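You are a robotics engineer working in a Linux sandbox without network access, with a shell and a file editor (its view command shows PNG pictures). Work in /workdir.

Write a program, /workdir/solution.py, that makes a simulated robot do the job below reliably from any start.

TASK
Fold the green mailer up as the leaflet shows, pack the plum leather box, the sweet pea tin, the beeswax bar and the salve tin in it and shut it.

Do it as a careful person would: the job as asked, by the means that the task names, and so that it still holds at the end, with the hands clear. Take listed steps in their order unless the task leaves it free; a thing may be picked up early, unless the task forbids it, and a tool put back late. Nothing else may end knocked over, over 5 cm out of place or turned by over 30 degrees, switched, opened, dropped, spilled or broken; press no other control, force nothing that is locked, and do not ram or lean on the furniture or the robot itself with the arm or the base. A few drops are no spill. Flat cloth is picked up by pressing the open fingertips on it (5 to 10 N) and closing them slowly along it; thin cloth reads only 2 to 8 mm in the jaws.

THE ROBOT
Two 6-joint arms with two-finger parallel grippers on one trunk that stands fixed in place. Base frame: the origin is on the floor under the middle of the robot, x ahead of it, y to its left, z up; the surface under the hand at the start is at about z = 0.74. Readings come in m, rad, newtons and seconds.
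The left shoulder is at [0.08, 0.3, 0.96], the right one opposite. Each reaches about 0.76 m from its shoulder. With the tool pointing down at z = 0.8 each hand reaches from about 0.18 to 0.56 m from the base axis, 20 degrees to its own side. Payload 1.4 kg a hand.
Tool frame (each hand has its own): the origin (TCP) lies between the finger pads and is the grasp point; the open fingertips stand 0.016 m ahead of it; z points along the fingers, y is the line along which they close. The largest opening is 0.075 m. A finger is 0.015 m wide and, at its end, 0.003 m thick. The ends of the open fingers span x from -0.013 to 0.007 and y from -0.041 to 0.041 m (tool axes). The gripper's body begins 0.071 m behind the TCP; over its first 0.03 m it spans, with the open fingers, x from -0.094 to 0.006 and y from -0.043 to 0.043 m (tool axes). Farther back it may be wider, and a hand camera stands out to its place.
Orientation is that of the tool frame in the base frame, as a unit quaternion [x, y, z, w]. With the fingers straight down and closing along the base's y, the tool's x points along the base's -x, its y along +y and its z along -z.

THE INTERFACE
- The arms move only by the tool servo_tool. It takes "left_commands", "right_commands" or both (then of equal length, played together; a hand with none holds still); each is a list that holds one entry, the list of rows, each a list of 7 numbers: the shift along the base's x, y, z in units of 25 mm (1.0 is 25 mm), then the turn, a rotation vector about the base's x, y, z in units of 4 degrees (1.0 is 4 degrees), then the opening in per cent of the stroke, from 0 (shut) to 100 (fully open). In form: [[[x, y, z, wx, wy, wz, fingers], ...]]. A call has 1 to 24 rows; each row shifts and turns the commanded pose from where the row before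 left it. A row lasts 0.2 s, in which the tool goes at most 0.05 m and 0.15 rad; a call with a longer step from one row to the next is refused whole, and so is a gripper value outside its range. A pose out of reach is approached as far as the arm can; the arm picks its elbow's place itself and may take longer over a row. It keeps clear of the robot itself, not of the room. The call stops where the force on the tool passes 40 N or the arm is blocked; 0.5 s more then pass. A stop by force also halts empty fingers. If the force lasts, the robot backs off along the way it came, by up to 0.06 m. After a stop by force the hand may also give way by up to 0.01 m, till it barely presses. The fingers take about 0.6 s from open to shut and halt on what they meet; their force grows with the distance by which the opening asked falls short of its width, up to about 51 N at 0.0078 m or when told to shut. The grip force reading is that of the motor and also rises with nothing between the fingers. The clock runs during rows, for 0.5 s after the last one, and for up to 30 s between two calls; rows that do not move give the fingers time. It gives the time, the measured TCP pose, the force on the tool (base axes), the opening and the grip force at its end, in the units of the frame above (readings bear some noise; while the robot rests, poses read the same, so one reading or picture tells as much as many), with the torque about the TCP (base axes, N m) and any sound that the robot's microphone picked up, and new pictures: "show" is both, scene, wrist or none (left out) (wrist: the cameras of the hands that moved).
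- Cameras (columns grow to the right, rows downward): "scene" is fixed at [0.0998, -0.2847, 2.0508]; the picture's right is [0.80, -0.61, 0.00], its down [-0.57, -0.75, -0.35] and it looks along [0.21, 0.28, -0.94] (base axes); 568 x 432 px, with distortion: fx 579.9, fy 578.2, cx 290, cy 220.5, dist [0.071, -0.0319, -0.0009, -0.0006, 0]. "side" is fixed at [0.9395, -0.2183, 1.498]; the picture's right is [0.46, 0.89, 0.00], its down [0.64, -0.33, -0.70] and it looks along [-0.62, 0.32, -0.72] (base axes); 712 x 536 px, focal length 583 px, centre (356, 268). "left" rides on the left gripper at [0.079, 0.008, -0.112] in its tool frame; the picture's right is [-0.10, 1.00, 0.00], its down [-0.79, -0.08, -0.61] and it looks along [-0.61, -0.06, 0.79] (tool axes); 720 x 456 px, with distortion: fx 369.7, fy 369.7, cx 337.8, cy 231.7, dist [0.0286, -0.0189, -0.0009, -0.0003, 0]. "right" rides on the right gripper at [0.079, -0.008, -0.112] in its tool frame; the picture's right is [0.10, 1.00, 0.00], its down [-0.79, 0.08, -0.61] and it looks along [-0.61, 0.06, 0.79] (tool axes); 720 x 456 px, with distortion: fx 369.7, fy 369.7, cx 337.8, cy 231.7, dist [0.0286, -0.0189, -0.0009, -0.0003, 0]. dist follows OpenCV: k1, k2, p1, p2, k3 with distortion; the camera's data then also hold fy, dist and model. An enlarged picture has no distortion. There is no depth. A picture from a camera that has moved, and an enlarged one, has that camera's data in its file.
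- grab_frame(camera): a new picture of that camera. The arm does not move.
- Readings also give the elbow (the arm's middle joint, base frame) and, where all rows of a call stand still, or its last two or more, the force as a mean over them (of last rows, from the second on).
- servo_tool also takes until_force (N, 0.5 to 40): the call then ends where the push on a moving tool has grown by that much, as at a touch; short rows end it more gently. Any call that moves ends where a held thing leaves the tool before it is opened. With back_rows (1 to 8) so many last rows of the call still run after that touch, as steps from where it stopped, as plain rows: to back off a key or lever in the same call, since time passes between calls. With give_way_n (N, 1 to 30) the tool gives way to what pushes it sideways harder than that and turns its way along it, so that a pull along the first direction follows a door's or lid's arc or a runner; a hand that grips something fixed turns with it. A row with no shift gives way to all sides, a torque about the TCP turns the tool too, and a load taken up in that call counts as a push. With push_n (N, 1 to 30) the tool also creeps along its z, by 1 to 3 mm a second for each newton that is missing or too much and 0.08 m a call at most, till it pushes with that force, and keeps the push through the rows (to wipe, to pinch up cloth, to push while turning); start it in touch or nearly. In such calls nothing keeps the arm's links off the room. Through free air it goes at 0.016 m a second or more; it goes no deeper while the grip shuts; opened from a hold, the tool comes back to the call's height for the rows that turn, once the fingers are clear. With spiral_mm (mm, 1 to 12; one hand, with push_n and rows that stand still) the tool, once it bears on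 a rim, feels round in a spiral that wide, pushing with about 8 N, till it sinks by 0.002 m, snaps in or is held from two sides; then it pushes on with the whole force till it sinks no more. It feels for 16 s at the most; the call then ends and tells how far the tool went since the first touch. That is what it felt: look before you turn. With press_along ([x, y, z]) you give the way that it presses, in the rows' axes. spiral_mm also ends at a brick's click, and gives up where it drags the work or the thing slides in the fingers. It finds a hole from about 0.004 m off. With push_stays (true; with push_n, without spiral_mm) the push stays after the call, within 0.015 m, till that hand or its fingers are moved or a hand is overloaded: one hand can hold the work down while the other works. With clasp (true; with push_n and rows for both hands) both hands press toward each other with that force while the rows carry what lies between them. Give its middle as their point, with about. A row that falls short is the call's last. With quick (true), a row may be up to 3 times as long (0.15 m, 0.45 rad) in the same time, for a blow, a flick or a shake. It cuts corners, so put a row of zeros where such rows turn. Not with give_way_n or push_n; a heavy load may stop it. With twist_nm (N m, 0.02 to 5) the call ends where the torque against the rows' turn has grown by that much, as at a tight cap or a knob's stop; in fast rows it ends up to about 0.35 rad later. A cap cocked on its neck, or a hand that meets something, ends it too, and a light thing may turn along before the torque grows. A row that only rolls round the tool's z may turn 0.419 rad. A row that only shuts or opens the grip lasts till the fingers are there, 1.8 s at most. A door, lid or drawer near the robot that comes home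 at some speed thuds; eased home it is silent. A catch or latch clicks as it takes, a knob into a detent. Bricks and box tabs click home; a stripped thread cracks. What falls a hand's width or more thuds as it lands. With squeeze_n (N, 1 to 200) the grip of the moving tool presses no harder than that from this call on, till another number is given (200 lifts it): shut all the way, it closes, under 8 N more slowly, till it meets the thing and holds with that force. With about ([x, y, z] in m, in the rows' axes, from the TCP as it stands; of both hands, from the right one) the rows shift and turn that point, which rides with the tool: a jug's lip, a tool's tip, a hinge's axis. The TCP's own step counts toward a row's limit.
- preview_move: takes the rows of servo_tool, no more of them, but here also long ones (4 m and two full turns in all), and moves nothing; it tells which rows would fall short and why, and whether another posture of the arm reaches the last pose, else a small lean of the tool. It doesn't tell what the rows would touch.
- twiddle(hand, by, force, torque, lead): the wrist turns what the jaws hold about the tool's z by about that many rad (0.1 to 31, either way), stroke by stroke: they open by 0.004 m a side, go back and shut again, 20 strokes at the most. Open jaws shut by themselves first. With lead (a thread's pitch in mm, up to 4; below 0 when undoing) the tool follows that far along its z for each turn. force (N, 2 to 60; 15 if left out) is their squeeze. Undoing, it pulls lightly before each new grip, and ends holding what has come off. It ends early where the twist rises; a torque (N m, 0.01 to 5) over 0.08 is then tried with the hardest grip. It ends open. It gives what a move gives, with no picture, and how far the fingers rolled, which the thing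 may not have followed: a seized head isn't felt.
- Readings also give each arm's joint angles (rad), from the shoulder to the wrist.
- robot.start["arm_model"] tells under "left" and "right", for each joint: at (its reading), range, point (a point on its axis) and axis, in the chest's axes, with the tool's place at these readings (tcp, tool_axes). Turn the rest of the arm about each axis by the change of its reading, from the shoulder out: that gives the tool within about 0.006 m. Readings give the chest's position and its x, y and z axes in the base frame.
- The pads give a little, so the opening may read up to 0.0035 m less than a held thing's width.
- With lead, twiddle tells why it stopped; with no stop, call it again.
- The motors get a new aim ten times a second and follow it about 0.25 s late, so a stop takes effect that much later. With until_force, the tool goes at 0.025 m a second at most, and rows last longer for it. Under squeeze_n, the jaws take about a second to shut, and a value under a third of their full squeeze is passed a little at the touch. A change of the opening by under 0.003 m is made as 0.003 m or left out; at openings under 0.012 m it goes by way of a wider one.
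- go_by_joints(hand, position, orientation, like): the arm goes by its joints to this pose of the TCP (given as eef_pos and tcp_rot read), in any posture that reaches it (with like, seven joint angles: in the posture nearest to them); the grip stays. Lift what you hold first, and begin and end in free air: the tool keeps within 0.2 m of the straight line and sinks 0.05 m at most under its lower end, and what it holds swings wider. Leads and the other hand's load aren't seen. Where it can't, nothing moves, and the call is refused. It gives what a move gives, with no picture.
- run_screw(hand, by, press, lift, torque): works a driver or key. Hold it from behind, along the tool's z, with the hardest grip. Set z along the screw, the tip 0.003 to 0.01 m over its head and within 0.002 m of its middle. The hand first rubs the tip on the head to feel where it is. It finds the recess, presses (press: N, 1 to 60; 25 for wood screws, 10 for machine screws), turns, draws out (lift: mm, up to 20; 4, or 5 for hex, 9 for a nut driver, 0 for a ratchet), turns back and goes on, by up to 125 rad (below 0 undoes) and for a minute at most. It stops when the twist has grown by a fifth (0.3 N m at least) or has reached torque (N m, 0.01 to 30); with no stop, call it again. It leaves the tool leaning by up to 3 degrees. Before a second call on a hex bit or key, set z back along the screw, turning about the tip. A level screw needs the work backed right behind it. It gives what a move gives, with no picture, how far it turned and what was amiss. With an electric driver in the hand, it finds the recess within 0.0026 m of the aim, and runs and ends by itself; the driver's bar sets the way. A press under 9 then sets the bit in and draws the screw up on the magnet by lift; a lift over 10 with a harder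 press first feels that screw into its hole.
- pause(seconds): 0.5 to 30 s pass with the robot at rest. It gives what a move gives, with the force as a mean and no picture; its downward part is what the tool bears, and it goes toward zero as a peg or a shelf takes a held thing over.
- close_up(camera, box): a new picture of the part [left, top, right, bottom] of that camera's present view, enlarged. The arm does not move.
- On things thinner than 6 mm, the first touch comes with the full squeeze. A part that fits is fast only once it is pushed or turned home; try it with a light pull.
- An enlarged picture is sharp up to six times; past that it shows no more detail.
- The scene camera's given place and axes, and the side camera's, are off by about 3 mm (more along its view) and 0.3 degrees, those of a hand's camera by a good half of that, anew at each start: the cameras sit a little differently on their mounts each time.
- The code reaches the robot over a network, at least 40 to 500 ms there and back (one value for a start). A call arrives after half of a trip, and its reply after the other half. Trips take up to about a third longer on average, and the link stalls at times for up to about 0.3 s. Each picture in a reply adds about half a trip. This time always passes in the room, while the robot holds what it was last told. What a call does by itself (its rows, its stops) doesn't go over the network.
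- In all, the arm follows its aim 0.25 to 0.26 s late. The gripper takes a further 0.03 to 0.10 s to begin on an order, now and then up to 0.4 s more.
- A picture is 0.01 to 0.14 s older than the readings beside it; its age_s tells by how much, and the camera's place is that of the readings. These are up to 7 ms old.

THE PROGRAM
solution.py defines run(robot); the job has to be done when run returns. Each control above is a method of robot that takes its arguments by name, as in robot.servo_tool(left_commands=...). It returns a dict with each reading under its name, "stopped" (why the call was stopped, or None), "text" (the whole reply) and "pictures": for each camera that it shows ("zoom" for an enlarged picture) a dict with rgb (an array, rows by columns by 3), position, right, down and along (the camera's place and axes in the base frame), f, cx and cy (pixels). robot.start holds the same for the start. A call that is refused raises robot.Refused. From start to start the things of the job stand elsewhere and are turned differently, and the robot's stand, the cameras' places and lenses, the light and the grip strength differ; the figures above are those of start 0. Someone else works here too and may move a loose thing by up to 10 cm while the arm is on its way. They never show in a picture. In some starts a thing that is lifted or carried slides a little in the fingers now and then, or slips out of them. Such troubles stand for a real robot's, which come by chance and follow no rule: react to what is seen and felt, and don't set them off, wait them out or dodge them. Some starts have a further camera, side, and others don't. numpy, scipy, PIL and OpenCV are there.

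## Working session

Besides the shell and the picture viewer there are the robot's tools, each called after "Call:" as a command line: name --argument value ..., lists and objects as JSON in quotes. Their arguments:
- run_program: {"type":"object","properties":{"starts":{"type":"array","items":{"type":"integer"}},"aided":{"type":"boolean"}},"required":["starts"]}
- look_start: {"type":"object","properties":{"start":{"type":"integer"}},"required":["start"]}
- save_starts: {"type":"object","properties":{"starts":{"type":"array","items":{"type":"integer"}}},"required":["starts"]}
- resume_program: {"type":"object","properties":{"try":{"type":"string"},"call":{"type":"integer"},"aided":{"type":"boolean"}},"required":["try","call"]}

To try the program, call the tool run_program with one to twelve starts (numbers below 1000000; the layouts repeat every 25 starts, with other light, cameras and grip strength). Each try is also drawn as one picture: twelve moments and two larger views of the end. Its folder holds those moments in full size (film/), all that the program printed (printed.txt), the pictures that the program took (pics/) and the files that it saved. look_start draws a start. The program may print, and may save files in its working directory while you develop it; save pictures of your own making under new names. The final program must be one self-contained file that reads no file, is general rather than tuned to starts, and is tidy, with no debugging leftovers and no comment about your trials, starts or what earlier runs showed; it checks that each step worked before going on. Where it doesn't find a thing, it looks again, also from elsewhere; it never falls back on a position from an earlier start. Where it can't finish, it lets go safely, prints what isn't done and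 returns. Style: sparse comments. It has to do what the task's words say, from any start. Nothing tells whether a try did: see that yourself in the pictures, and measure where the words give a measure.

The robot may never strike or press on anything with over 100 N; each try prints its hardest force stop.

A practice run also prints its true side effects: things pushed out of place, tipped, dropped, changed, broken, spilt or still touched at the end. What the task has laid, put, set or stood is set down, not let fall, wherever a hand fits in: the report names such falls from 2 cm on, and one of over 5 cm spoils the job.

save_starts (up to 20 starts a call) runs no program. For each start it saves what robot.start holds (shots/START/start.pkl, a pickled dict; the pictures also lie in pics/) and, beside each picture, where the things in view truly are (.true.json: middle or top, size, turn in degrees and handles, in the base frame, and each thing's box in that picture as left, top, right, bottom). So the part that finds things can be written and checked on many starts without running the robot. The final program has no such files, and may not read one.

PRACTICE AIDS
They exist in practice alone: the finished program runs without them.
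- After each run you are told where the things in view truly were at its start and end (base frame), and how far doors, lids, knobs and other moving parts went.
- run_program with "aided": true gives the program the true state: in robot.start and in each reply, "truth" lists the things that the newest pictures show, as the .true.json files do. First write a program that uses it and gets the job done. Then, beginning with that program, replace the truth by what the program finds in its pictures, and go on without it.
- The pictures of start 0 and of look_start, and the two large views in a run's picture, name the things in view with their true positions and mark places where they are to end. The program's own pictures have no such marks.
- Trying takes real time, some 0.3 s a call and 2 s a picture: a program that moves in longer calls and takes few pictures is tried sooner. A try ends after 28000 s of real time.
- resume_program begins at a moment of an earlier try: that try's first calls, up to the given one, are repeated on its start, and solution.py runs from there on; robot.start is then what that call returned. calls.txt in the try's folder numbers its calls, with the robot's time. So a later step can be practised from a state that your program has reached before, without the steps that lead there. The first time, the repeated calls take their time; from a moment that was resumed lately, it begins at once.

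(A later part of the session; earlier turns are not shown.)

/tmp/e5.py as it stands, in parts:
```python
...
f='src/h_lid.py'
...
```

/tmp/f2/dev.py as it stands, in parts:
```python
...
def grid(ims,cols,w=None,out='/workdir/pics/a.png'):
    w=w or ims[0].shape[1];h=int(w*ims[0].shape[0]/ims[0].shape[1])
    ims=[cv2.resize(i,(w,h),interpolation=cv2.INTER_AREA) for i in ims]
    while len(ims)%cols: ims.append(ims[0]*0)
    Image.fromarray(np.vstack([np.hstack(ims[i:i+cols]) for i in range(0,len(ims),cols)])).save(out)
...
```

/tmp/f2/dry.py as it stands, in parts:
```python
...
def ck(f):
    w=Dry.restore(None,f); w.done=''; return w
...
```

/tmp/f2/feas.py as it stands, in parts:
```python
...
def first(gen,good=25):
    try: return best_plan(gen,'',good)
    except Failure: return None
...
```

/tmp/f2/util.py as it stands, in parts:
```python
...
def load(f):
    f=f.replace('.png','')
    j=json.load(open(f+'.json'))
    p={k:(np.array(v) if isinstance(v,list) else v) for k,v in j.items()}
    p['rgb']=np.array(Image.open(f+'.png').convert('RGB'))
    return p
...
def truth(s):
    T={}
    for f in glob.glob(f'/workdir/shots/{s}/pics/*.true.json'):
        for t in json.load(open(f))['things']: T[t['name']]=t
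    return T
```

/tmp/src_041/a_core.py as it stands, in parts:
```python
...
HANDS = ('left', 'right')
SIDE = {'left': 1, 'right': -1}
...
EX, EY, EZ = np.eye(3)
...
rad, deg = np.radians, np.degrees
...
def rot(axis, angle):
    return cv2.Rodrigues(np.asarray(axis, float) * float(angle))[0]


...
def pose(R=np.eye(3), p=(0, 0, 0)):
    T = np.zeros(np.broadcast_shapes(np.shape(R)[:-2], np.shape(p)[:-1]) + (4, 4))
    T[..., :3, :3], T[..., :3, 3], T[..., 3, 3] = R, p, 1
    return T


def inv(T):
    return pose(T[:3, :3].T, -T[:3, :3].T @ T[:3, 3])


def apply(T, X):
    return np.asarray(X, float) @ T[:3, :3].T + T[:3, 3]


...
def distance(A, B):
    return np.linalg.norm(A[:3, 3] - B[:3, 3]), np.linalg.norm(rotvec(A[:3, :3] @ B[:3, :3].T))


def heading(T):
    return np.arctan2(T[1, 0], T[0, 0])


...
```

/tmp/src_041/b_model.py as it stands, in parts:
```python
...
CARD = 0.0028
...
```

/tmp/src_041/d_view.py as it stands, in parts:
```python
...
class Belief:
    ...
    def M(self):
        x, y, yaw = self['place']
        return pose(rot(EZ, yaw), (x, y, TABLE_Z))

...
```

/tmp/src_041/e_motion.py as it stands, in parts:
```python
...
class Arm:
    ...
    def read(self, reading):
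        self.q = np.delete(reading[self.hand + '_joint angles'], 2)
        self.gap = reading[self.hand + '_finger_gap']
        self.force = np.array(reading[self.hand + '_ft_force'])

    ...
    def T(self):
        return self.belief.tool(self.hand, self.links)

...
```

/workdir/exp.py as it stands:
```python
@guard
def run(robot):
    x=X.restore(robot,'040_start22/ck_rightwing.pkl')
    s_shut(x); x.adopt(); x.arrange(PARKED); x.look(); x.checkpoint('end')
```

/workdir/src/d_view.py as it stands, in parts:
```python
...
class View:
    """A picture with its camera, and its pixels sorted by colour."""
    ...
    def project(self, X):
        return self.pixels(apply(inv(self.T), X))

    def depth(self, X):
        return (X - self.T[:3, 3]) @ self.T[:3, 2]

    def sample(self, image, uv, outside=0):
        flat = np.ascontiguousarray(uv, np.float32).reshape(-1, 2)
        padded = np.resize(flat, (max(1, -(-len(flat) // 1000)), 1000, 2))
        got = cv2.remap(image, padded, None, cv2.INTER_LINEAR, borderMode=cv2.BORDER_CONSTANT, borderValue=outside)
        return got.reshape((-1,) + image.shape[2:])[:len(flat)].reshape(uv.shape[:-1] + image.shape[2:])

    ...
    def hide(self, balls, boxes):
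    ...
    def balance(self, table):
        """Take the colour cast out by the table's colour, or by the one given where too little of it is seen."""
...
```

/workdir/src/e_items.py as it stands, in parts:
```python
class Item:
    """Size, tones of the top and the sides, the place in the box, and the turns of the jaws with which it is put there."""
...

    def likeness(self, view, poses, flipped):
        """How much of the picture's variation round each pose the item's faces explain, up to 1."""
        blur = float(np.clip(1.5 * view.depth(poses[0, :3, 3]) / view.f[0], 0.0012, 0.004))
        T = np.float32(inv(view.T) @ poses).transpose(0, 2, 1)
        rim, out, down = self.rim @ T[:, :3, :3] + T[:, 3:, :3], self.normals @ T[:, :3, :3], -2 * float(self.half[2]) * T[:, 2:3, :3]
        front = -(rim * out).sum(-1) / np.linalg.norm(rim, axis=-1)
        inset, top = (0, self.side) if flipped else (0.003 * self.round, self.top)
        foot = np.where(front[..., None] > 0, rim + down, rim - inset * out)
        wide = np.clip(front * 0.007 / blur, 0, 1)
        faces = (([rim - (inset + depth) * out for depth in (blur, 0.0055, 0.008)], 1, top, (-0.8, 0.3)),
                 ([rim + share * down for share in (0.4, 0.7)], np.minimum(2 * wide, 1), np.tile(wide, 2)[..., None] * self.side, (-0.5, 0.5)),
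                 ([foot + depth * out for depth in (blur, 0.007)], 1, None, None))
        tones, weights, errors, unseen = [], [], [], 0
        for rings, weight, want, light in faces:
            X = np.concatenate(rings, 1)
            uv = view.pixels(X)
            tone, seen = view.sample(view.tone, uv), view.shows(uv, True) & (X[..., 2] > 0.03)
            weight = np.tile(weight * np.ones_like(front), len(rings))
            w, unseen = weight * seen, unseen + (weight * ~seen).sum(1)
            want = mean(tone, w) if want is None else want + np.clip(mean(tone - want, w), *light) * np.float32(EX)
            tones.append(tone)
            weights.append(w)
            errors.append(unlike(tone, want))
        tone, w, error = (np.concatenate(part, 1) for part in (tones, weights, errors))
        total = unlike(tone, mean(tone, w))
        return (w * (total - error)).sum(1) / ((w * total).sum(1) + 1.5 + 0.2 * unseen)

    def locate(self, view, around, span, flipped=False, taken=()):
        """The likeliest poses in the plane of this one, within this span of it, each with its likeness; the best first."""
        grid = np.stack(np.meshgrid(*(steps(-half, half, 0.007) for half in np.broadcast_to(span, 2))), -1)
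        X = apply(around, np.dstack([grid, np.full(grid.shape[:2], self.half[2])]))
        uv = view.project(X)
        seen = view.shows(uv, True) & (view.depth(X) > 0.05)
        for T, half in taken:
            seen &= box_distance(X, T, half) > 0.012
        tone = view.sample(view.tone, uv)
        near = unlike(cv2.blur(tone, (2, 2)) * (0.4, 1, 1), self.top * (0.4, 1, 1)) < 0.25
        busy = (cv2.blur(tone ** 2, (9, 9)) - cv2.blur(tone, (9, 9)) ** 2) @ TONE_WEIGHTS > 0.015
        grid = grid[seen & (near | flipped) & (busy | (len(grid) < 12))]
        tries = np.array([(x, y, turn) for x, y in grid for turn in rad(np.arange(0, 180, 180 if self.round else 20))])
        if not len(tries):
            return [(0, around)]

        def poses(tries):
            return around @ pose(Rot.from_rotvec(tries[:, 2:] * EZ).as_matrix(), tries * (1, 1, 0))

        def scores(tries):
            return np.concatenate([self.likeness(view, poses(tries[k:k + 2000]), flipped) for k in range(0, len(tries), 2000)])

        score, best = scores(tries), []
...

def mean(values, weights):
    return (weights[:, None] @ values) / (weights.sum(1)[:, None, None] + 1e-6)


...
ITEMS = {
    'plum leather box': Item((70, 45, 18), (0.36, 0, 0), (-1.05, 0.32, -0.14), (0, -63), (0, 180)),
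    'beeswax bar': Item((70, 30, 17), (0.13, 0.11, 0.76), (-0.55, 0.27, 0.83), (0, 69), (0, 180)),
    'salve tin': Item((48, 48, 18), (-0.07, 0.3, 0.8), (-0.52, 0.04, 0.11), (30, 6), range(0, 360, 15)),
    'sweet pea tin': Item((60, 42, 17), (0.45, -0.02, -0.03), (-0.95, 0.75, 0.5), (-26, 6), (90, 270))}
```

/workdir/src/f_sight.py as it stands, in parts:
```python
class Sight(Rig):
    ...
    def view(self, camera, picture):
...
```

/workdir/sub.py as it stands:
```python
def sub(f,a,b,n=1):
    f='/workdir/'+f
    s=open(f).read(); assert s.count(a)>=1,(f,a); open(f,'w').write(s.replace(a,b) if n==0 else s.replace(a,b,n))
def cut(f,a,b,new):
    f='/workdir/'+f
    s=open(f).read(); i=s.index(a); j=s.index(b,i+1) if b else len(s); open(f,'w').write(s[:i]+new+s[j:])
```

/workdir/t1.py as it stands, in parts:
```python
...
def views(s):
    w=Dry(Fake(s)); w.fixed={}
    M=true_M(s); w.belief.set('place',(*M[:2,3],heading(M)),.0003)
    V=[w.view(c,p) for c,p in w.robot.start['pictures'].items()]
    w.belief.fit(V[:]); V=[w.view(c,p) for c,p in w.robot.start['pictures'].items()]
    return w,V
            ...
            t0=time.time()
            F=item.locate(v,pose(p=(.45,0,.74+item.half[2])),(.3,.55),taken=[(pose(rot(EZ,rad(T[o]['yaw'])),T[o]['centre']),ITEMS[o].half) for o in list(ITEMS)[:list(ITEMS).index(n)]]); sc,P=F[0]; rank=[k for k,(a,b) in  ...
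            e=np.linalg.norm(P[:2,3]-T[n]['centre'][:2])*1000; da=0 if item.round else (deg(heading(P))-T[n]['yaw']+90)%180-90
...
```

```bash
cd /workdir; sed -i 's/@ TONE_WEIGHTS > 0.015/@ TONE_WEIGHTS > 0.007/' src/e_items.py; cat > t3.py <<'E'
exec(open('t1.py').read().split('R=[]')[0])
ims=[]
for s,c,n in ((5,'scene','sweet pea tin'),(19,'scene','sweet pea tin'),(21,'scene','sweet pea tin'),(7,'side','sweet pea tin'),(7,'left','salve tin'),(13,'left','plum leather box'),(13,'right','plum leather box'),(13,'scene','sweet pea tin')):
    w,V=views(s); T=truth(s); item=ITEMS[n]; v=[v for v in V if v.camera==c][0]
    P0=pose(rot(EZ,rad(T[n]['yaw'])),(*T[n]['centre'][:2],.74+item.half[2]))
    sc,P=item.locate(v,P0,.007)[0]; sc2,P2=item.locate(v,pose(p=(.45,0,.749)),(.3,.55))[0]
    print(s,c,v.table,round(sc,2),distance(P,P0),round(sc2,2),P2[:2,3],P0[:2,3],v.sample(v.tone,v.project(apply(P,item.rim*(.7,.7,1)))).mean(0))
    uv=v.project(P0[:3,3]); r=.07*v.f[0]/abs(v.depth(P0[:3,3]))
    ims.append(cv2.resize(cv2.getRectSubPix(v.rgb.astype(np.uint8),(int(2*r),int(2*r)),tuple(map(float,uv))),(220,220),interpolation=cv2.INTER_CUBIC))
grid(ims,8)
E
python3 t3.py 2>&1 | grep -v wall
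```

```text
5 scene [131.726 110.556  91.578] 0.32 (np.float64(0.001166190378969009), np.float64(0.017999999999999995)) 0.25 [ 0.615 -0.34 ] [0.622 0.295] [ 0.546 -0.029 -0.031]
19 scene [143.843 128.344 109.58 ] 0.1 (np.float64(0.0017088007490634763), np.float64(0.018000000000000002)) 0.41 [ 0.399 -0.347] [0.587 0.211] [ 0.511 -0.028 -0.049]
21 scene [163.425 147.428 126.85 ] 0.1 (np.float64(0.0021260291625469032), np.float64(0.024000000000000004)) 0.59 [ 0.319 -0.372] [0.674 0.209] [ 0.445 -0.01  -0.023]
7 side [207.059 182.06  158.889] 0.08 (np.float64(0.0005999999999999682), np.float64(0.04799999999999999)) 0.14 [ 0.612 -0.341] [0.507 0.215] [ 0.372 -0.106 -0.109]
7 left [135.201 170.163 182.662] 0 (np.float64(0.0), np.float64(0.0)) 0.18 [0.273 0.287] [ 0.59  -0.316] [0.127 0.161 0.257]
13 left [199.401 176.157 152.002] 0 (np.float64(0.0), np.float64(0.0)) 0.33 [0.236 0.031] [ 0.335 -0.445] [0. 0. 0.]
13 right [174.674 158.106 139.098] 0.78 (np.float64(0.001843908891458572), np.float64(0.005999999999999989)) 0.47 [0.614 0.166] [ 0.335 -0.445] [ 0.142 -0.006  0.032]
13 scene [182.331 161.41  140.747] 0.5 (np.float64(0.0010000000000000145), np.float64(0.024000000000000004)) 0.55 [0.613 0.161] [0.613 0.162] [ 0.36  -0.03  -0.031]
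```

View /workdir/pics/a.png

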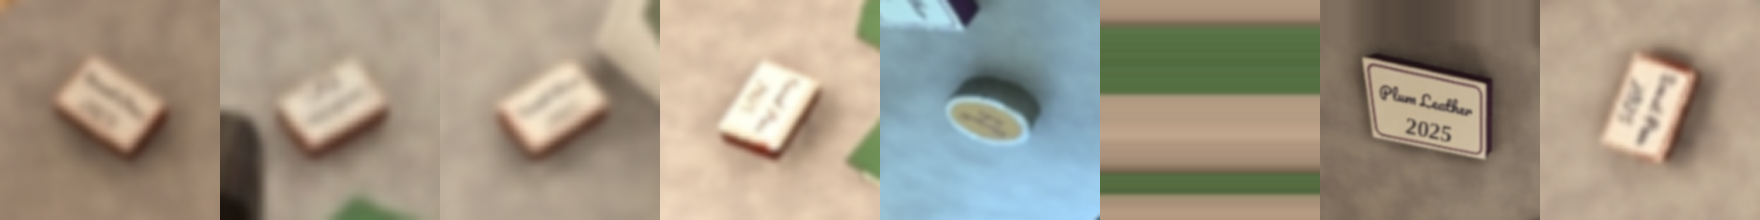

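```bash
cd /workdir
python3 - <<'E'
from sub import *
# items
sub('src/e_items.py',"""    def likeness(self, view, poses, flipped):
        \"\"\"How much of the picture's variation round each pose the item's faces explain, up to 1.\"\"\"
        blur = float(np.clip(1.5 * view.depth(poses[0, :3, 3]) / view.f[0], 0.0012, 0.004))
        T = np.float32(inv(view.T) @ poses).transpose(0, 2, 1)
""","""    def likeness(self, view, poses, flipped, play):
        \"\"\"How much of the picture's variation round each pose the item's faces explain, up to 1.\"\"\"
        T = np.float32(inv(view.T) @ poses).transpose(0, 2, 1)
        blur = np.clip(T[:, 3:, 2:3] * float(1.5 / view.f[0]), 0.0012, 0.004)
        near = np.maximum(blur, play)
""")
sub('src/e_items.py',"np.clip(front * 0.007 / blur, 0, 1)","np.clip(front * 0.007 / blur[:, 0], 0, 1)")
sub('src/e_items.py',"for depth in (blur, 0.0055, 0.008)","for depth in (near, 0.0055, 0.008)")
sub('src/e_items.py',"for depth in (blur, 0.007)","for depth in (near, 0.007)")
sub('src/e_items.py','''"""The likeliest poses in the plane of this one, within this span of it, each with its likeness; the best first."""''','''"""The likeness of the likeliest pose in the plane of this one and within this span of it, and that pose."""''')
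sub('src/e_items.py',"rad(np.arange(0, 180, 180 if self.round else 20))","rad([0] if self.round else np.arange(-80, 90, 20))")
sub('src/e_items.py',"return [(0, around)]","return 0, around")
cut('src/e_items.py',"        def scores","\n\ndef mean","""        def scores(tries, play):
            return np.concatenate([self.likeness(view, poses(tries[k:k + 2000]), flipped, play) for k in range(0, len(tries), 2000)])

        score, best = scores(tries, 0.004), []
        for _ in range(8):
            best.append(tries[score.argmax()].copy())
            score[(np.linalg.norm(tries[:, :2] - best[-1][:2], axis=1) < 0.016) & (np.cos(2 * (tries[:, 2] - best[-1][2])) > 0)] = -9
        best, moves = np.array(best), np.array(list(product((0, -1, 1), repeat=3))) * (1, 1, 30 * (not self.round))
        for step in (0.004, 0.003, 0.002, 0.0014, 0.001, 0.0006, 0.0004):
            tries = best[:, None] + step * moves
            score = scores(tries.reshape(-1, 3), step).reshape(len(best), -1)
            best = tries[np.arange(len(best)), score.argmax(1)]
        return score.max(), poses(best)[score.max(1).argmax()]
""")
sub('src/e_items.py',"(0, -63)","(0, -61)"); sub('src/e_items.py',"(0, 69)","(0, 67)"); sub('src/e_items.py',"(30, 6)","(30, 7)"); sub('src/e_items.py',"(-26, 6)","(-26, 7)")
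sub('t1.py',"F=item.locate","sc,P=item.locate"); sub('t1.py',"; sc,P=F[0]; rank=[k for k,(a,b) in enumerate(F) if np.linalg.norm(b[:2,3]-T[n]['centre'][:2])<.02]","; rank=[0]*int(np.linalg.norm(P[:2,3]-T[n]['centre'][:2])<.02)")
E
python3 t1.py "range(25)" | grep -v wall; cat > t3.py <<'E'
from dry import *
import os
w=ck('039_start22/ck_box.pkl'); w.tables={}
D=pickle.load(open('runs/039_start22/data.pkl','rb'))
T0=truth(22)
for f,n,k in (('390_right','plum leather box','t'),('407_left','beeswax bar','t'),('427_right','salve tin','t'),('448_left','sweet pea tin','t'),('396_right','plum leather box','h'),('414_left','beeswax bar','h'),('435_right','salve tin','h'),
  ('420_zoom','plum leather box','b'),('421_zoom','plum leather box','b'),*[(f,n,'b') for f in ('462_zoom','463_zoom','464_left','465_right','457_left') for n in list(ITEMS)[:3]]):
    p=load(f'runs/039_start22/pics/{f}.png'); item=ITEMS[n]; c=f.split('_')[1]
    v=View(c if c in HANDS else 'scene',p); v.hide([],[]); v.balance(TABLE_COLOUR)
    if k=='t': P0=pose(rot(EZ,rad(T0[n]['yaw'])),T0[n]['centre'])
    elif k=='b': P0=w.M@pose(p=item.place+(CARD+item.half[2])*EZ)
    else:
        s=SIDE[c]; Tm=pose(np.c_[[-.1*s,1,0],[-.79,-.08*s,-.61],[-.61,-.06*s,.79]],(.079,.008*s,-.112)); Tt=v.T@inv(Tm); P0=pose(w.M[:3,:3],apply(Tt,(0,0,.009)))
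    sc,P=item.locate(v,P0,.025); sc2,P2=item.locate(v,P0,.12)
    print(f,n[:5],k,v.table.round(),round(sc,2),(apply(inv(P0),P[:3,3])*1000).round(),round(deg(heading(inv(P0)@P))),'| wide',round(sc2,2),round(1000*distance(P,P2)[0]),'| others',[round(o.locate(v,P0,.025)[0],2) for o in ITEMS.values() if o is not item])
E
python3 t3.py | grep -v wall
```

```text
plum  scene visible 19 found 19 scores [0.58 0.62 0.68] err [2.2 3.6] ang [0.4 1.5] false [0.36 0.39 0.42] ranks [] t 0.81
plum  side visible 8 found 8 scores [0.63 0.68 0.74] err [2.6 4.2] ang [1.1 4. ] false [0.39 0.4  0.4 ] ranks [] t 0.84
plum  left visible 17 found 16 scores [0.62 0.66 0.74] err [2.4 3.4] ang [0.6 2.3] false [0.37 0.45 0.47] ranks [(13, 9)] t 0.45
beesw scene visible 14 found 14 scores [0.63 0.74 0.81] err [2.7 4.9] ang [0.3 1.4] false [0.13 0.16 0.18] ranks [] t 0.05
beesw side visible 25 found 25 scores [0.55 0.7  0.81] err [1.6 4. ] ang [0.6 2.8] false [] ranks [] t 0.05
beesw left visible 14 found 14 scores [0.48 0.57 0.75] err [2.4 4.4] ang [0.3 1.8] false [0.21 0.21 0.25] ranks [] t 0.04
salve scene visible 19 found 19 scores [0.65 0.76 0.81] err [1.7 3.1] ang [0. 0.] false [0.31 0.36 0.4 ] ranks [] t 0.04
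salve side visible 16 found 16 scores [0.62 0.69 0.76] err [1.3 3.5] ang [0. 0.] false [0.33 0.48 0.48] ranks [] t 0.04
salve left visible 15 found 14 scores [0.59 0.64 0.7 ] err [1.8 4. ] ang [0. 0.] false [0.52 0.52 0.54] ranks [(7, 9)] t 0.03
sweet scene visible 17 found 14 scores [0.28 0.37 0.55] err [1.7 3.2] ang [1.1 2.8] false [0.24 0.24 0.26] ranks [(5, 9), (19, 9), (21, 9)] t 0.74
sweet side visible 25 found 24 scores [0.4  0.61 0.68] err [2.7 4.4] ang [0.9 5.4] false [0.14] ranks [(7, 9)] t 0.77
sweet left visible 17 found 17 scores [0.46 0.53 0.66] err [2.1 4.7] ang [0.6 3. ] false [0.26 0.28 0.32] ranks [] t 0.41
390_right plum  t [152. 134. 119.] 0.65 [-3. -3.  0.] 0 | wide 0.65 0 | others [0, 0, np.float32(0.3)]
407_left beesw t [179. 161. 144.] 0.57 [-4.  6.  0.] -3 | wide 0.57 0 | others [np.float32(0.11), np.float32(0.35), np.float32(-0.02)]
427_right salve t [160. 140. 120.] 0.7 [2. 2. 0.] 0 | wide 0.7 0 | others [np.float32(0.23), np.float32(-0.06), np.float32(0.22)]
448_left sweet t [164. 144. 126.] 0.58 [-4.  0.  0.] -4 | wide 0.58 0 | others [np.float32(0.41), 0, 0]
396_right plum  h [171. 153. 142.] 0.22 [-12.   3.   0.] 3 | wide 0.22 0 | others [0, 0, np.float32(0.1)]
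414_left beesw h [184. 165. 148.] 0.14 [-2. 11.  0.] 19 | wide 0.12 23 | others [np.float32(0.11), np.float32(0.32), np.float32(0.05)]
435_right salve h [170. 155. 138.] 0 [0. 0. 0.] 0 | wide 0 0 | others [0, 0, 0]
420_zoom plum  b [149. 129. 111.] 0.71 [-5. -2.  0.] -6 | wide 0.71 0 | others [0, 0, np.float32(0.17)]
421_zoom plum  b [171. 143. 119.] 0.59 [-6. -1.  0.] -7 | wide 0.59 0 | others [0, 0, np.float32(0.27)]
462_zoom plum  b [150. 129. 110.] 0.65 [-3. -8.  0.] -7 | wide 0.65 0 | others [0, 0, np.float32(0.12)]
462_zoom beesw b [150. 129. 110.] 0 [ 0. -0.  0.] 0 | wide 0 0 | others [np.float32(0.1), 0, np.float32(0.11)]
462_zoom salve b [150. 129. 110.] 0 [ 0. -0.  0.] 0 | wide 0 0 | others [np.float32(0.1), 0, np.float32(-0.03)]
463_zoom plum  b [172. 144. 120.] 0.53 [-3. -8.  0.] -6 | wide 0.53 1 | others [0, 0, np.float32(0.1)]
463_zoom beesw b [172. 144. 120.] 0 [ 0. -0.  0.] 0 | wide 0.2 99 | others [0, 0, 0]
463_zoom salve b [172. 144. 120.] 0.52 [ 2. -6.  0.] 0 | wide 0.52 0 | others [0, np.float32(0.17), 0]
464_left plum  b [189. 173. 157.] 0.28 [-8. -1.  0.] -11 | wide 0.27 4 | others [0, 0, np.float32(0.21)]
464_left beesw b [189. 173. 157.] 0.17 [25. 15.  0.] -19 | wide 0.23 6 | others [0, np.float32(0.34), 0]
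464_left salve b [189. 173. 157.] 0.54 [1. 0. 0.] 0 | wide 0.55 0 | others [0, np.float32(0.16), 0]
465_right plum  b [153. 134. 117.] -0.42 [-37.  20.   0.] -39 | wide 0.06 109 | others [0, 0, np.float32(-0.29)]
465_right beesw b [153. 134. 117.] 0 [ 0. -0.  0.] 0 | wide 0.31 66 | others [0, 0, 0]
465_right salve b [153. 134. 117.] 0.52 [-0.  0.  0.] 0 | wide 0.52 0 | others [0, np.float32(0.31), 0]
457_left plum  b [186. 169. 154.] 0.34 [-10.   8.   0.] -9 | wide 0.34 0 | others [0, 0, np.float32(0.32)]
457_left beesw b [186. 169. 154.] 0.29 [ 6. 18.  0.] -1 | wide 0.22 12 | others [0, np.float32(0.31), 0]
457_left salve b [186. 169. 154.] 0.54 [-0.  9.  0.] 0 | wide 0.54 0 | others [0, np.float32(0.2), 0]
```

```bash
cd /workdir; ls; wc -l src/* flow.py exp.py dry.py; cat mk.sh
```

```text
__pycache__
blank.py
cal1.pkl
cal1.py
cal2.py
cal3.pkl
cal3.py
cal4.py
cal5.py
cal6.py
cal7.py
dev.py
dry.py
exp.py
feas.py
feas.txt
feas_a.txt
feas_b.txt
feas_c.txt
feas_d.txt
flow.py
geo.py
grip.py
ident.py
kin.py
last.sh
lg.sh
log.txt
ls_truth.py
mk.sh
mont.py
old
pics
pk.pkl
pk.py
pk2.py
pk_a.txt
pk_b.txt
plate.py
runs
shots
solution.py
src
start0
sub.py
t1.py
t2.py
t3.py
t4.py
t5.py
t6.py
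t7.py
t8.py
t9.py
util.py
vis.py
   141 src/a_core.py
    90 src/b_model.py
   249 src/c_space.py
   345 src/d_view.py
    97 src/e_items.py
   193 src/e_motion.py
    39 src/f_sight.py
   541 src/g_work.py
   155 src/h_lid.py
    77 src/i_pack.py
    39 src/k_job.py
   107 src/x_base.py
    87 flow.py
     4 exp.py
    45 dry.py
  2209 total
#!/bin/bash
cd /workdir; cat src/[a-w]_*.py src/x_base.py $@ > solution.py; python3 -m py_compile solution.py
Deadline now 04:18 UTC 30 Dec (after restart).
Run 038: second side: walls stay 87 under first lock, top reaches 98. Pinch at z=38/30 N too weak to slide tabs -> pinch LOW (lean 40, tip z 20), no re-orientation (drags box 10 mm).
Lid plan: pack; hold by pressing side-wall top (bridge pose, tips y>=101); tuck pre-crease by pinch to ~112 (NOT more: its spring holds the lid); wings push to 160 at s=40,d=38; jaws straddle lid/tuck corner (tau 110 at lid 62), then press.
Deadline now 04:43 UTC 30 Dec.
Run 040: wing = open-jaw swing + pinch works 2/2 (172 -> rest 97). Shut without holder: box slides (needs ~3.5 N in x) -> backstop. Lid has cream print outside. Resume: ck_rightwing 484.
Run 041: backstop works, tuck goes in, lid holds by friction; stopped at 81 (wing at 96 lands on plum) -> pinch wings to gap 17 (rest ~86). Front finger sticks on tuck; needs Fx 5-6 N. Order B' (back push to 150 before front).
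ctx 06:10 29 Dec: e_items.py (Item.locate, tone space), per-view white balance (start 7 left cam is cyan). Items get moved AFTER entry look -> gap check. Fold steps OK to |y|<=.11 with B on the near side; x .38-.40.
```

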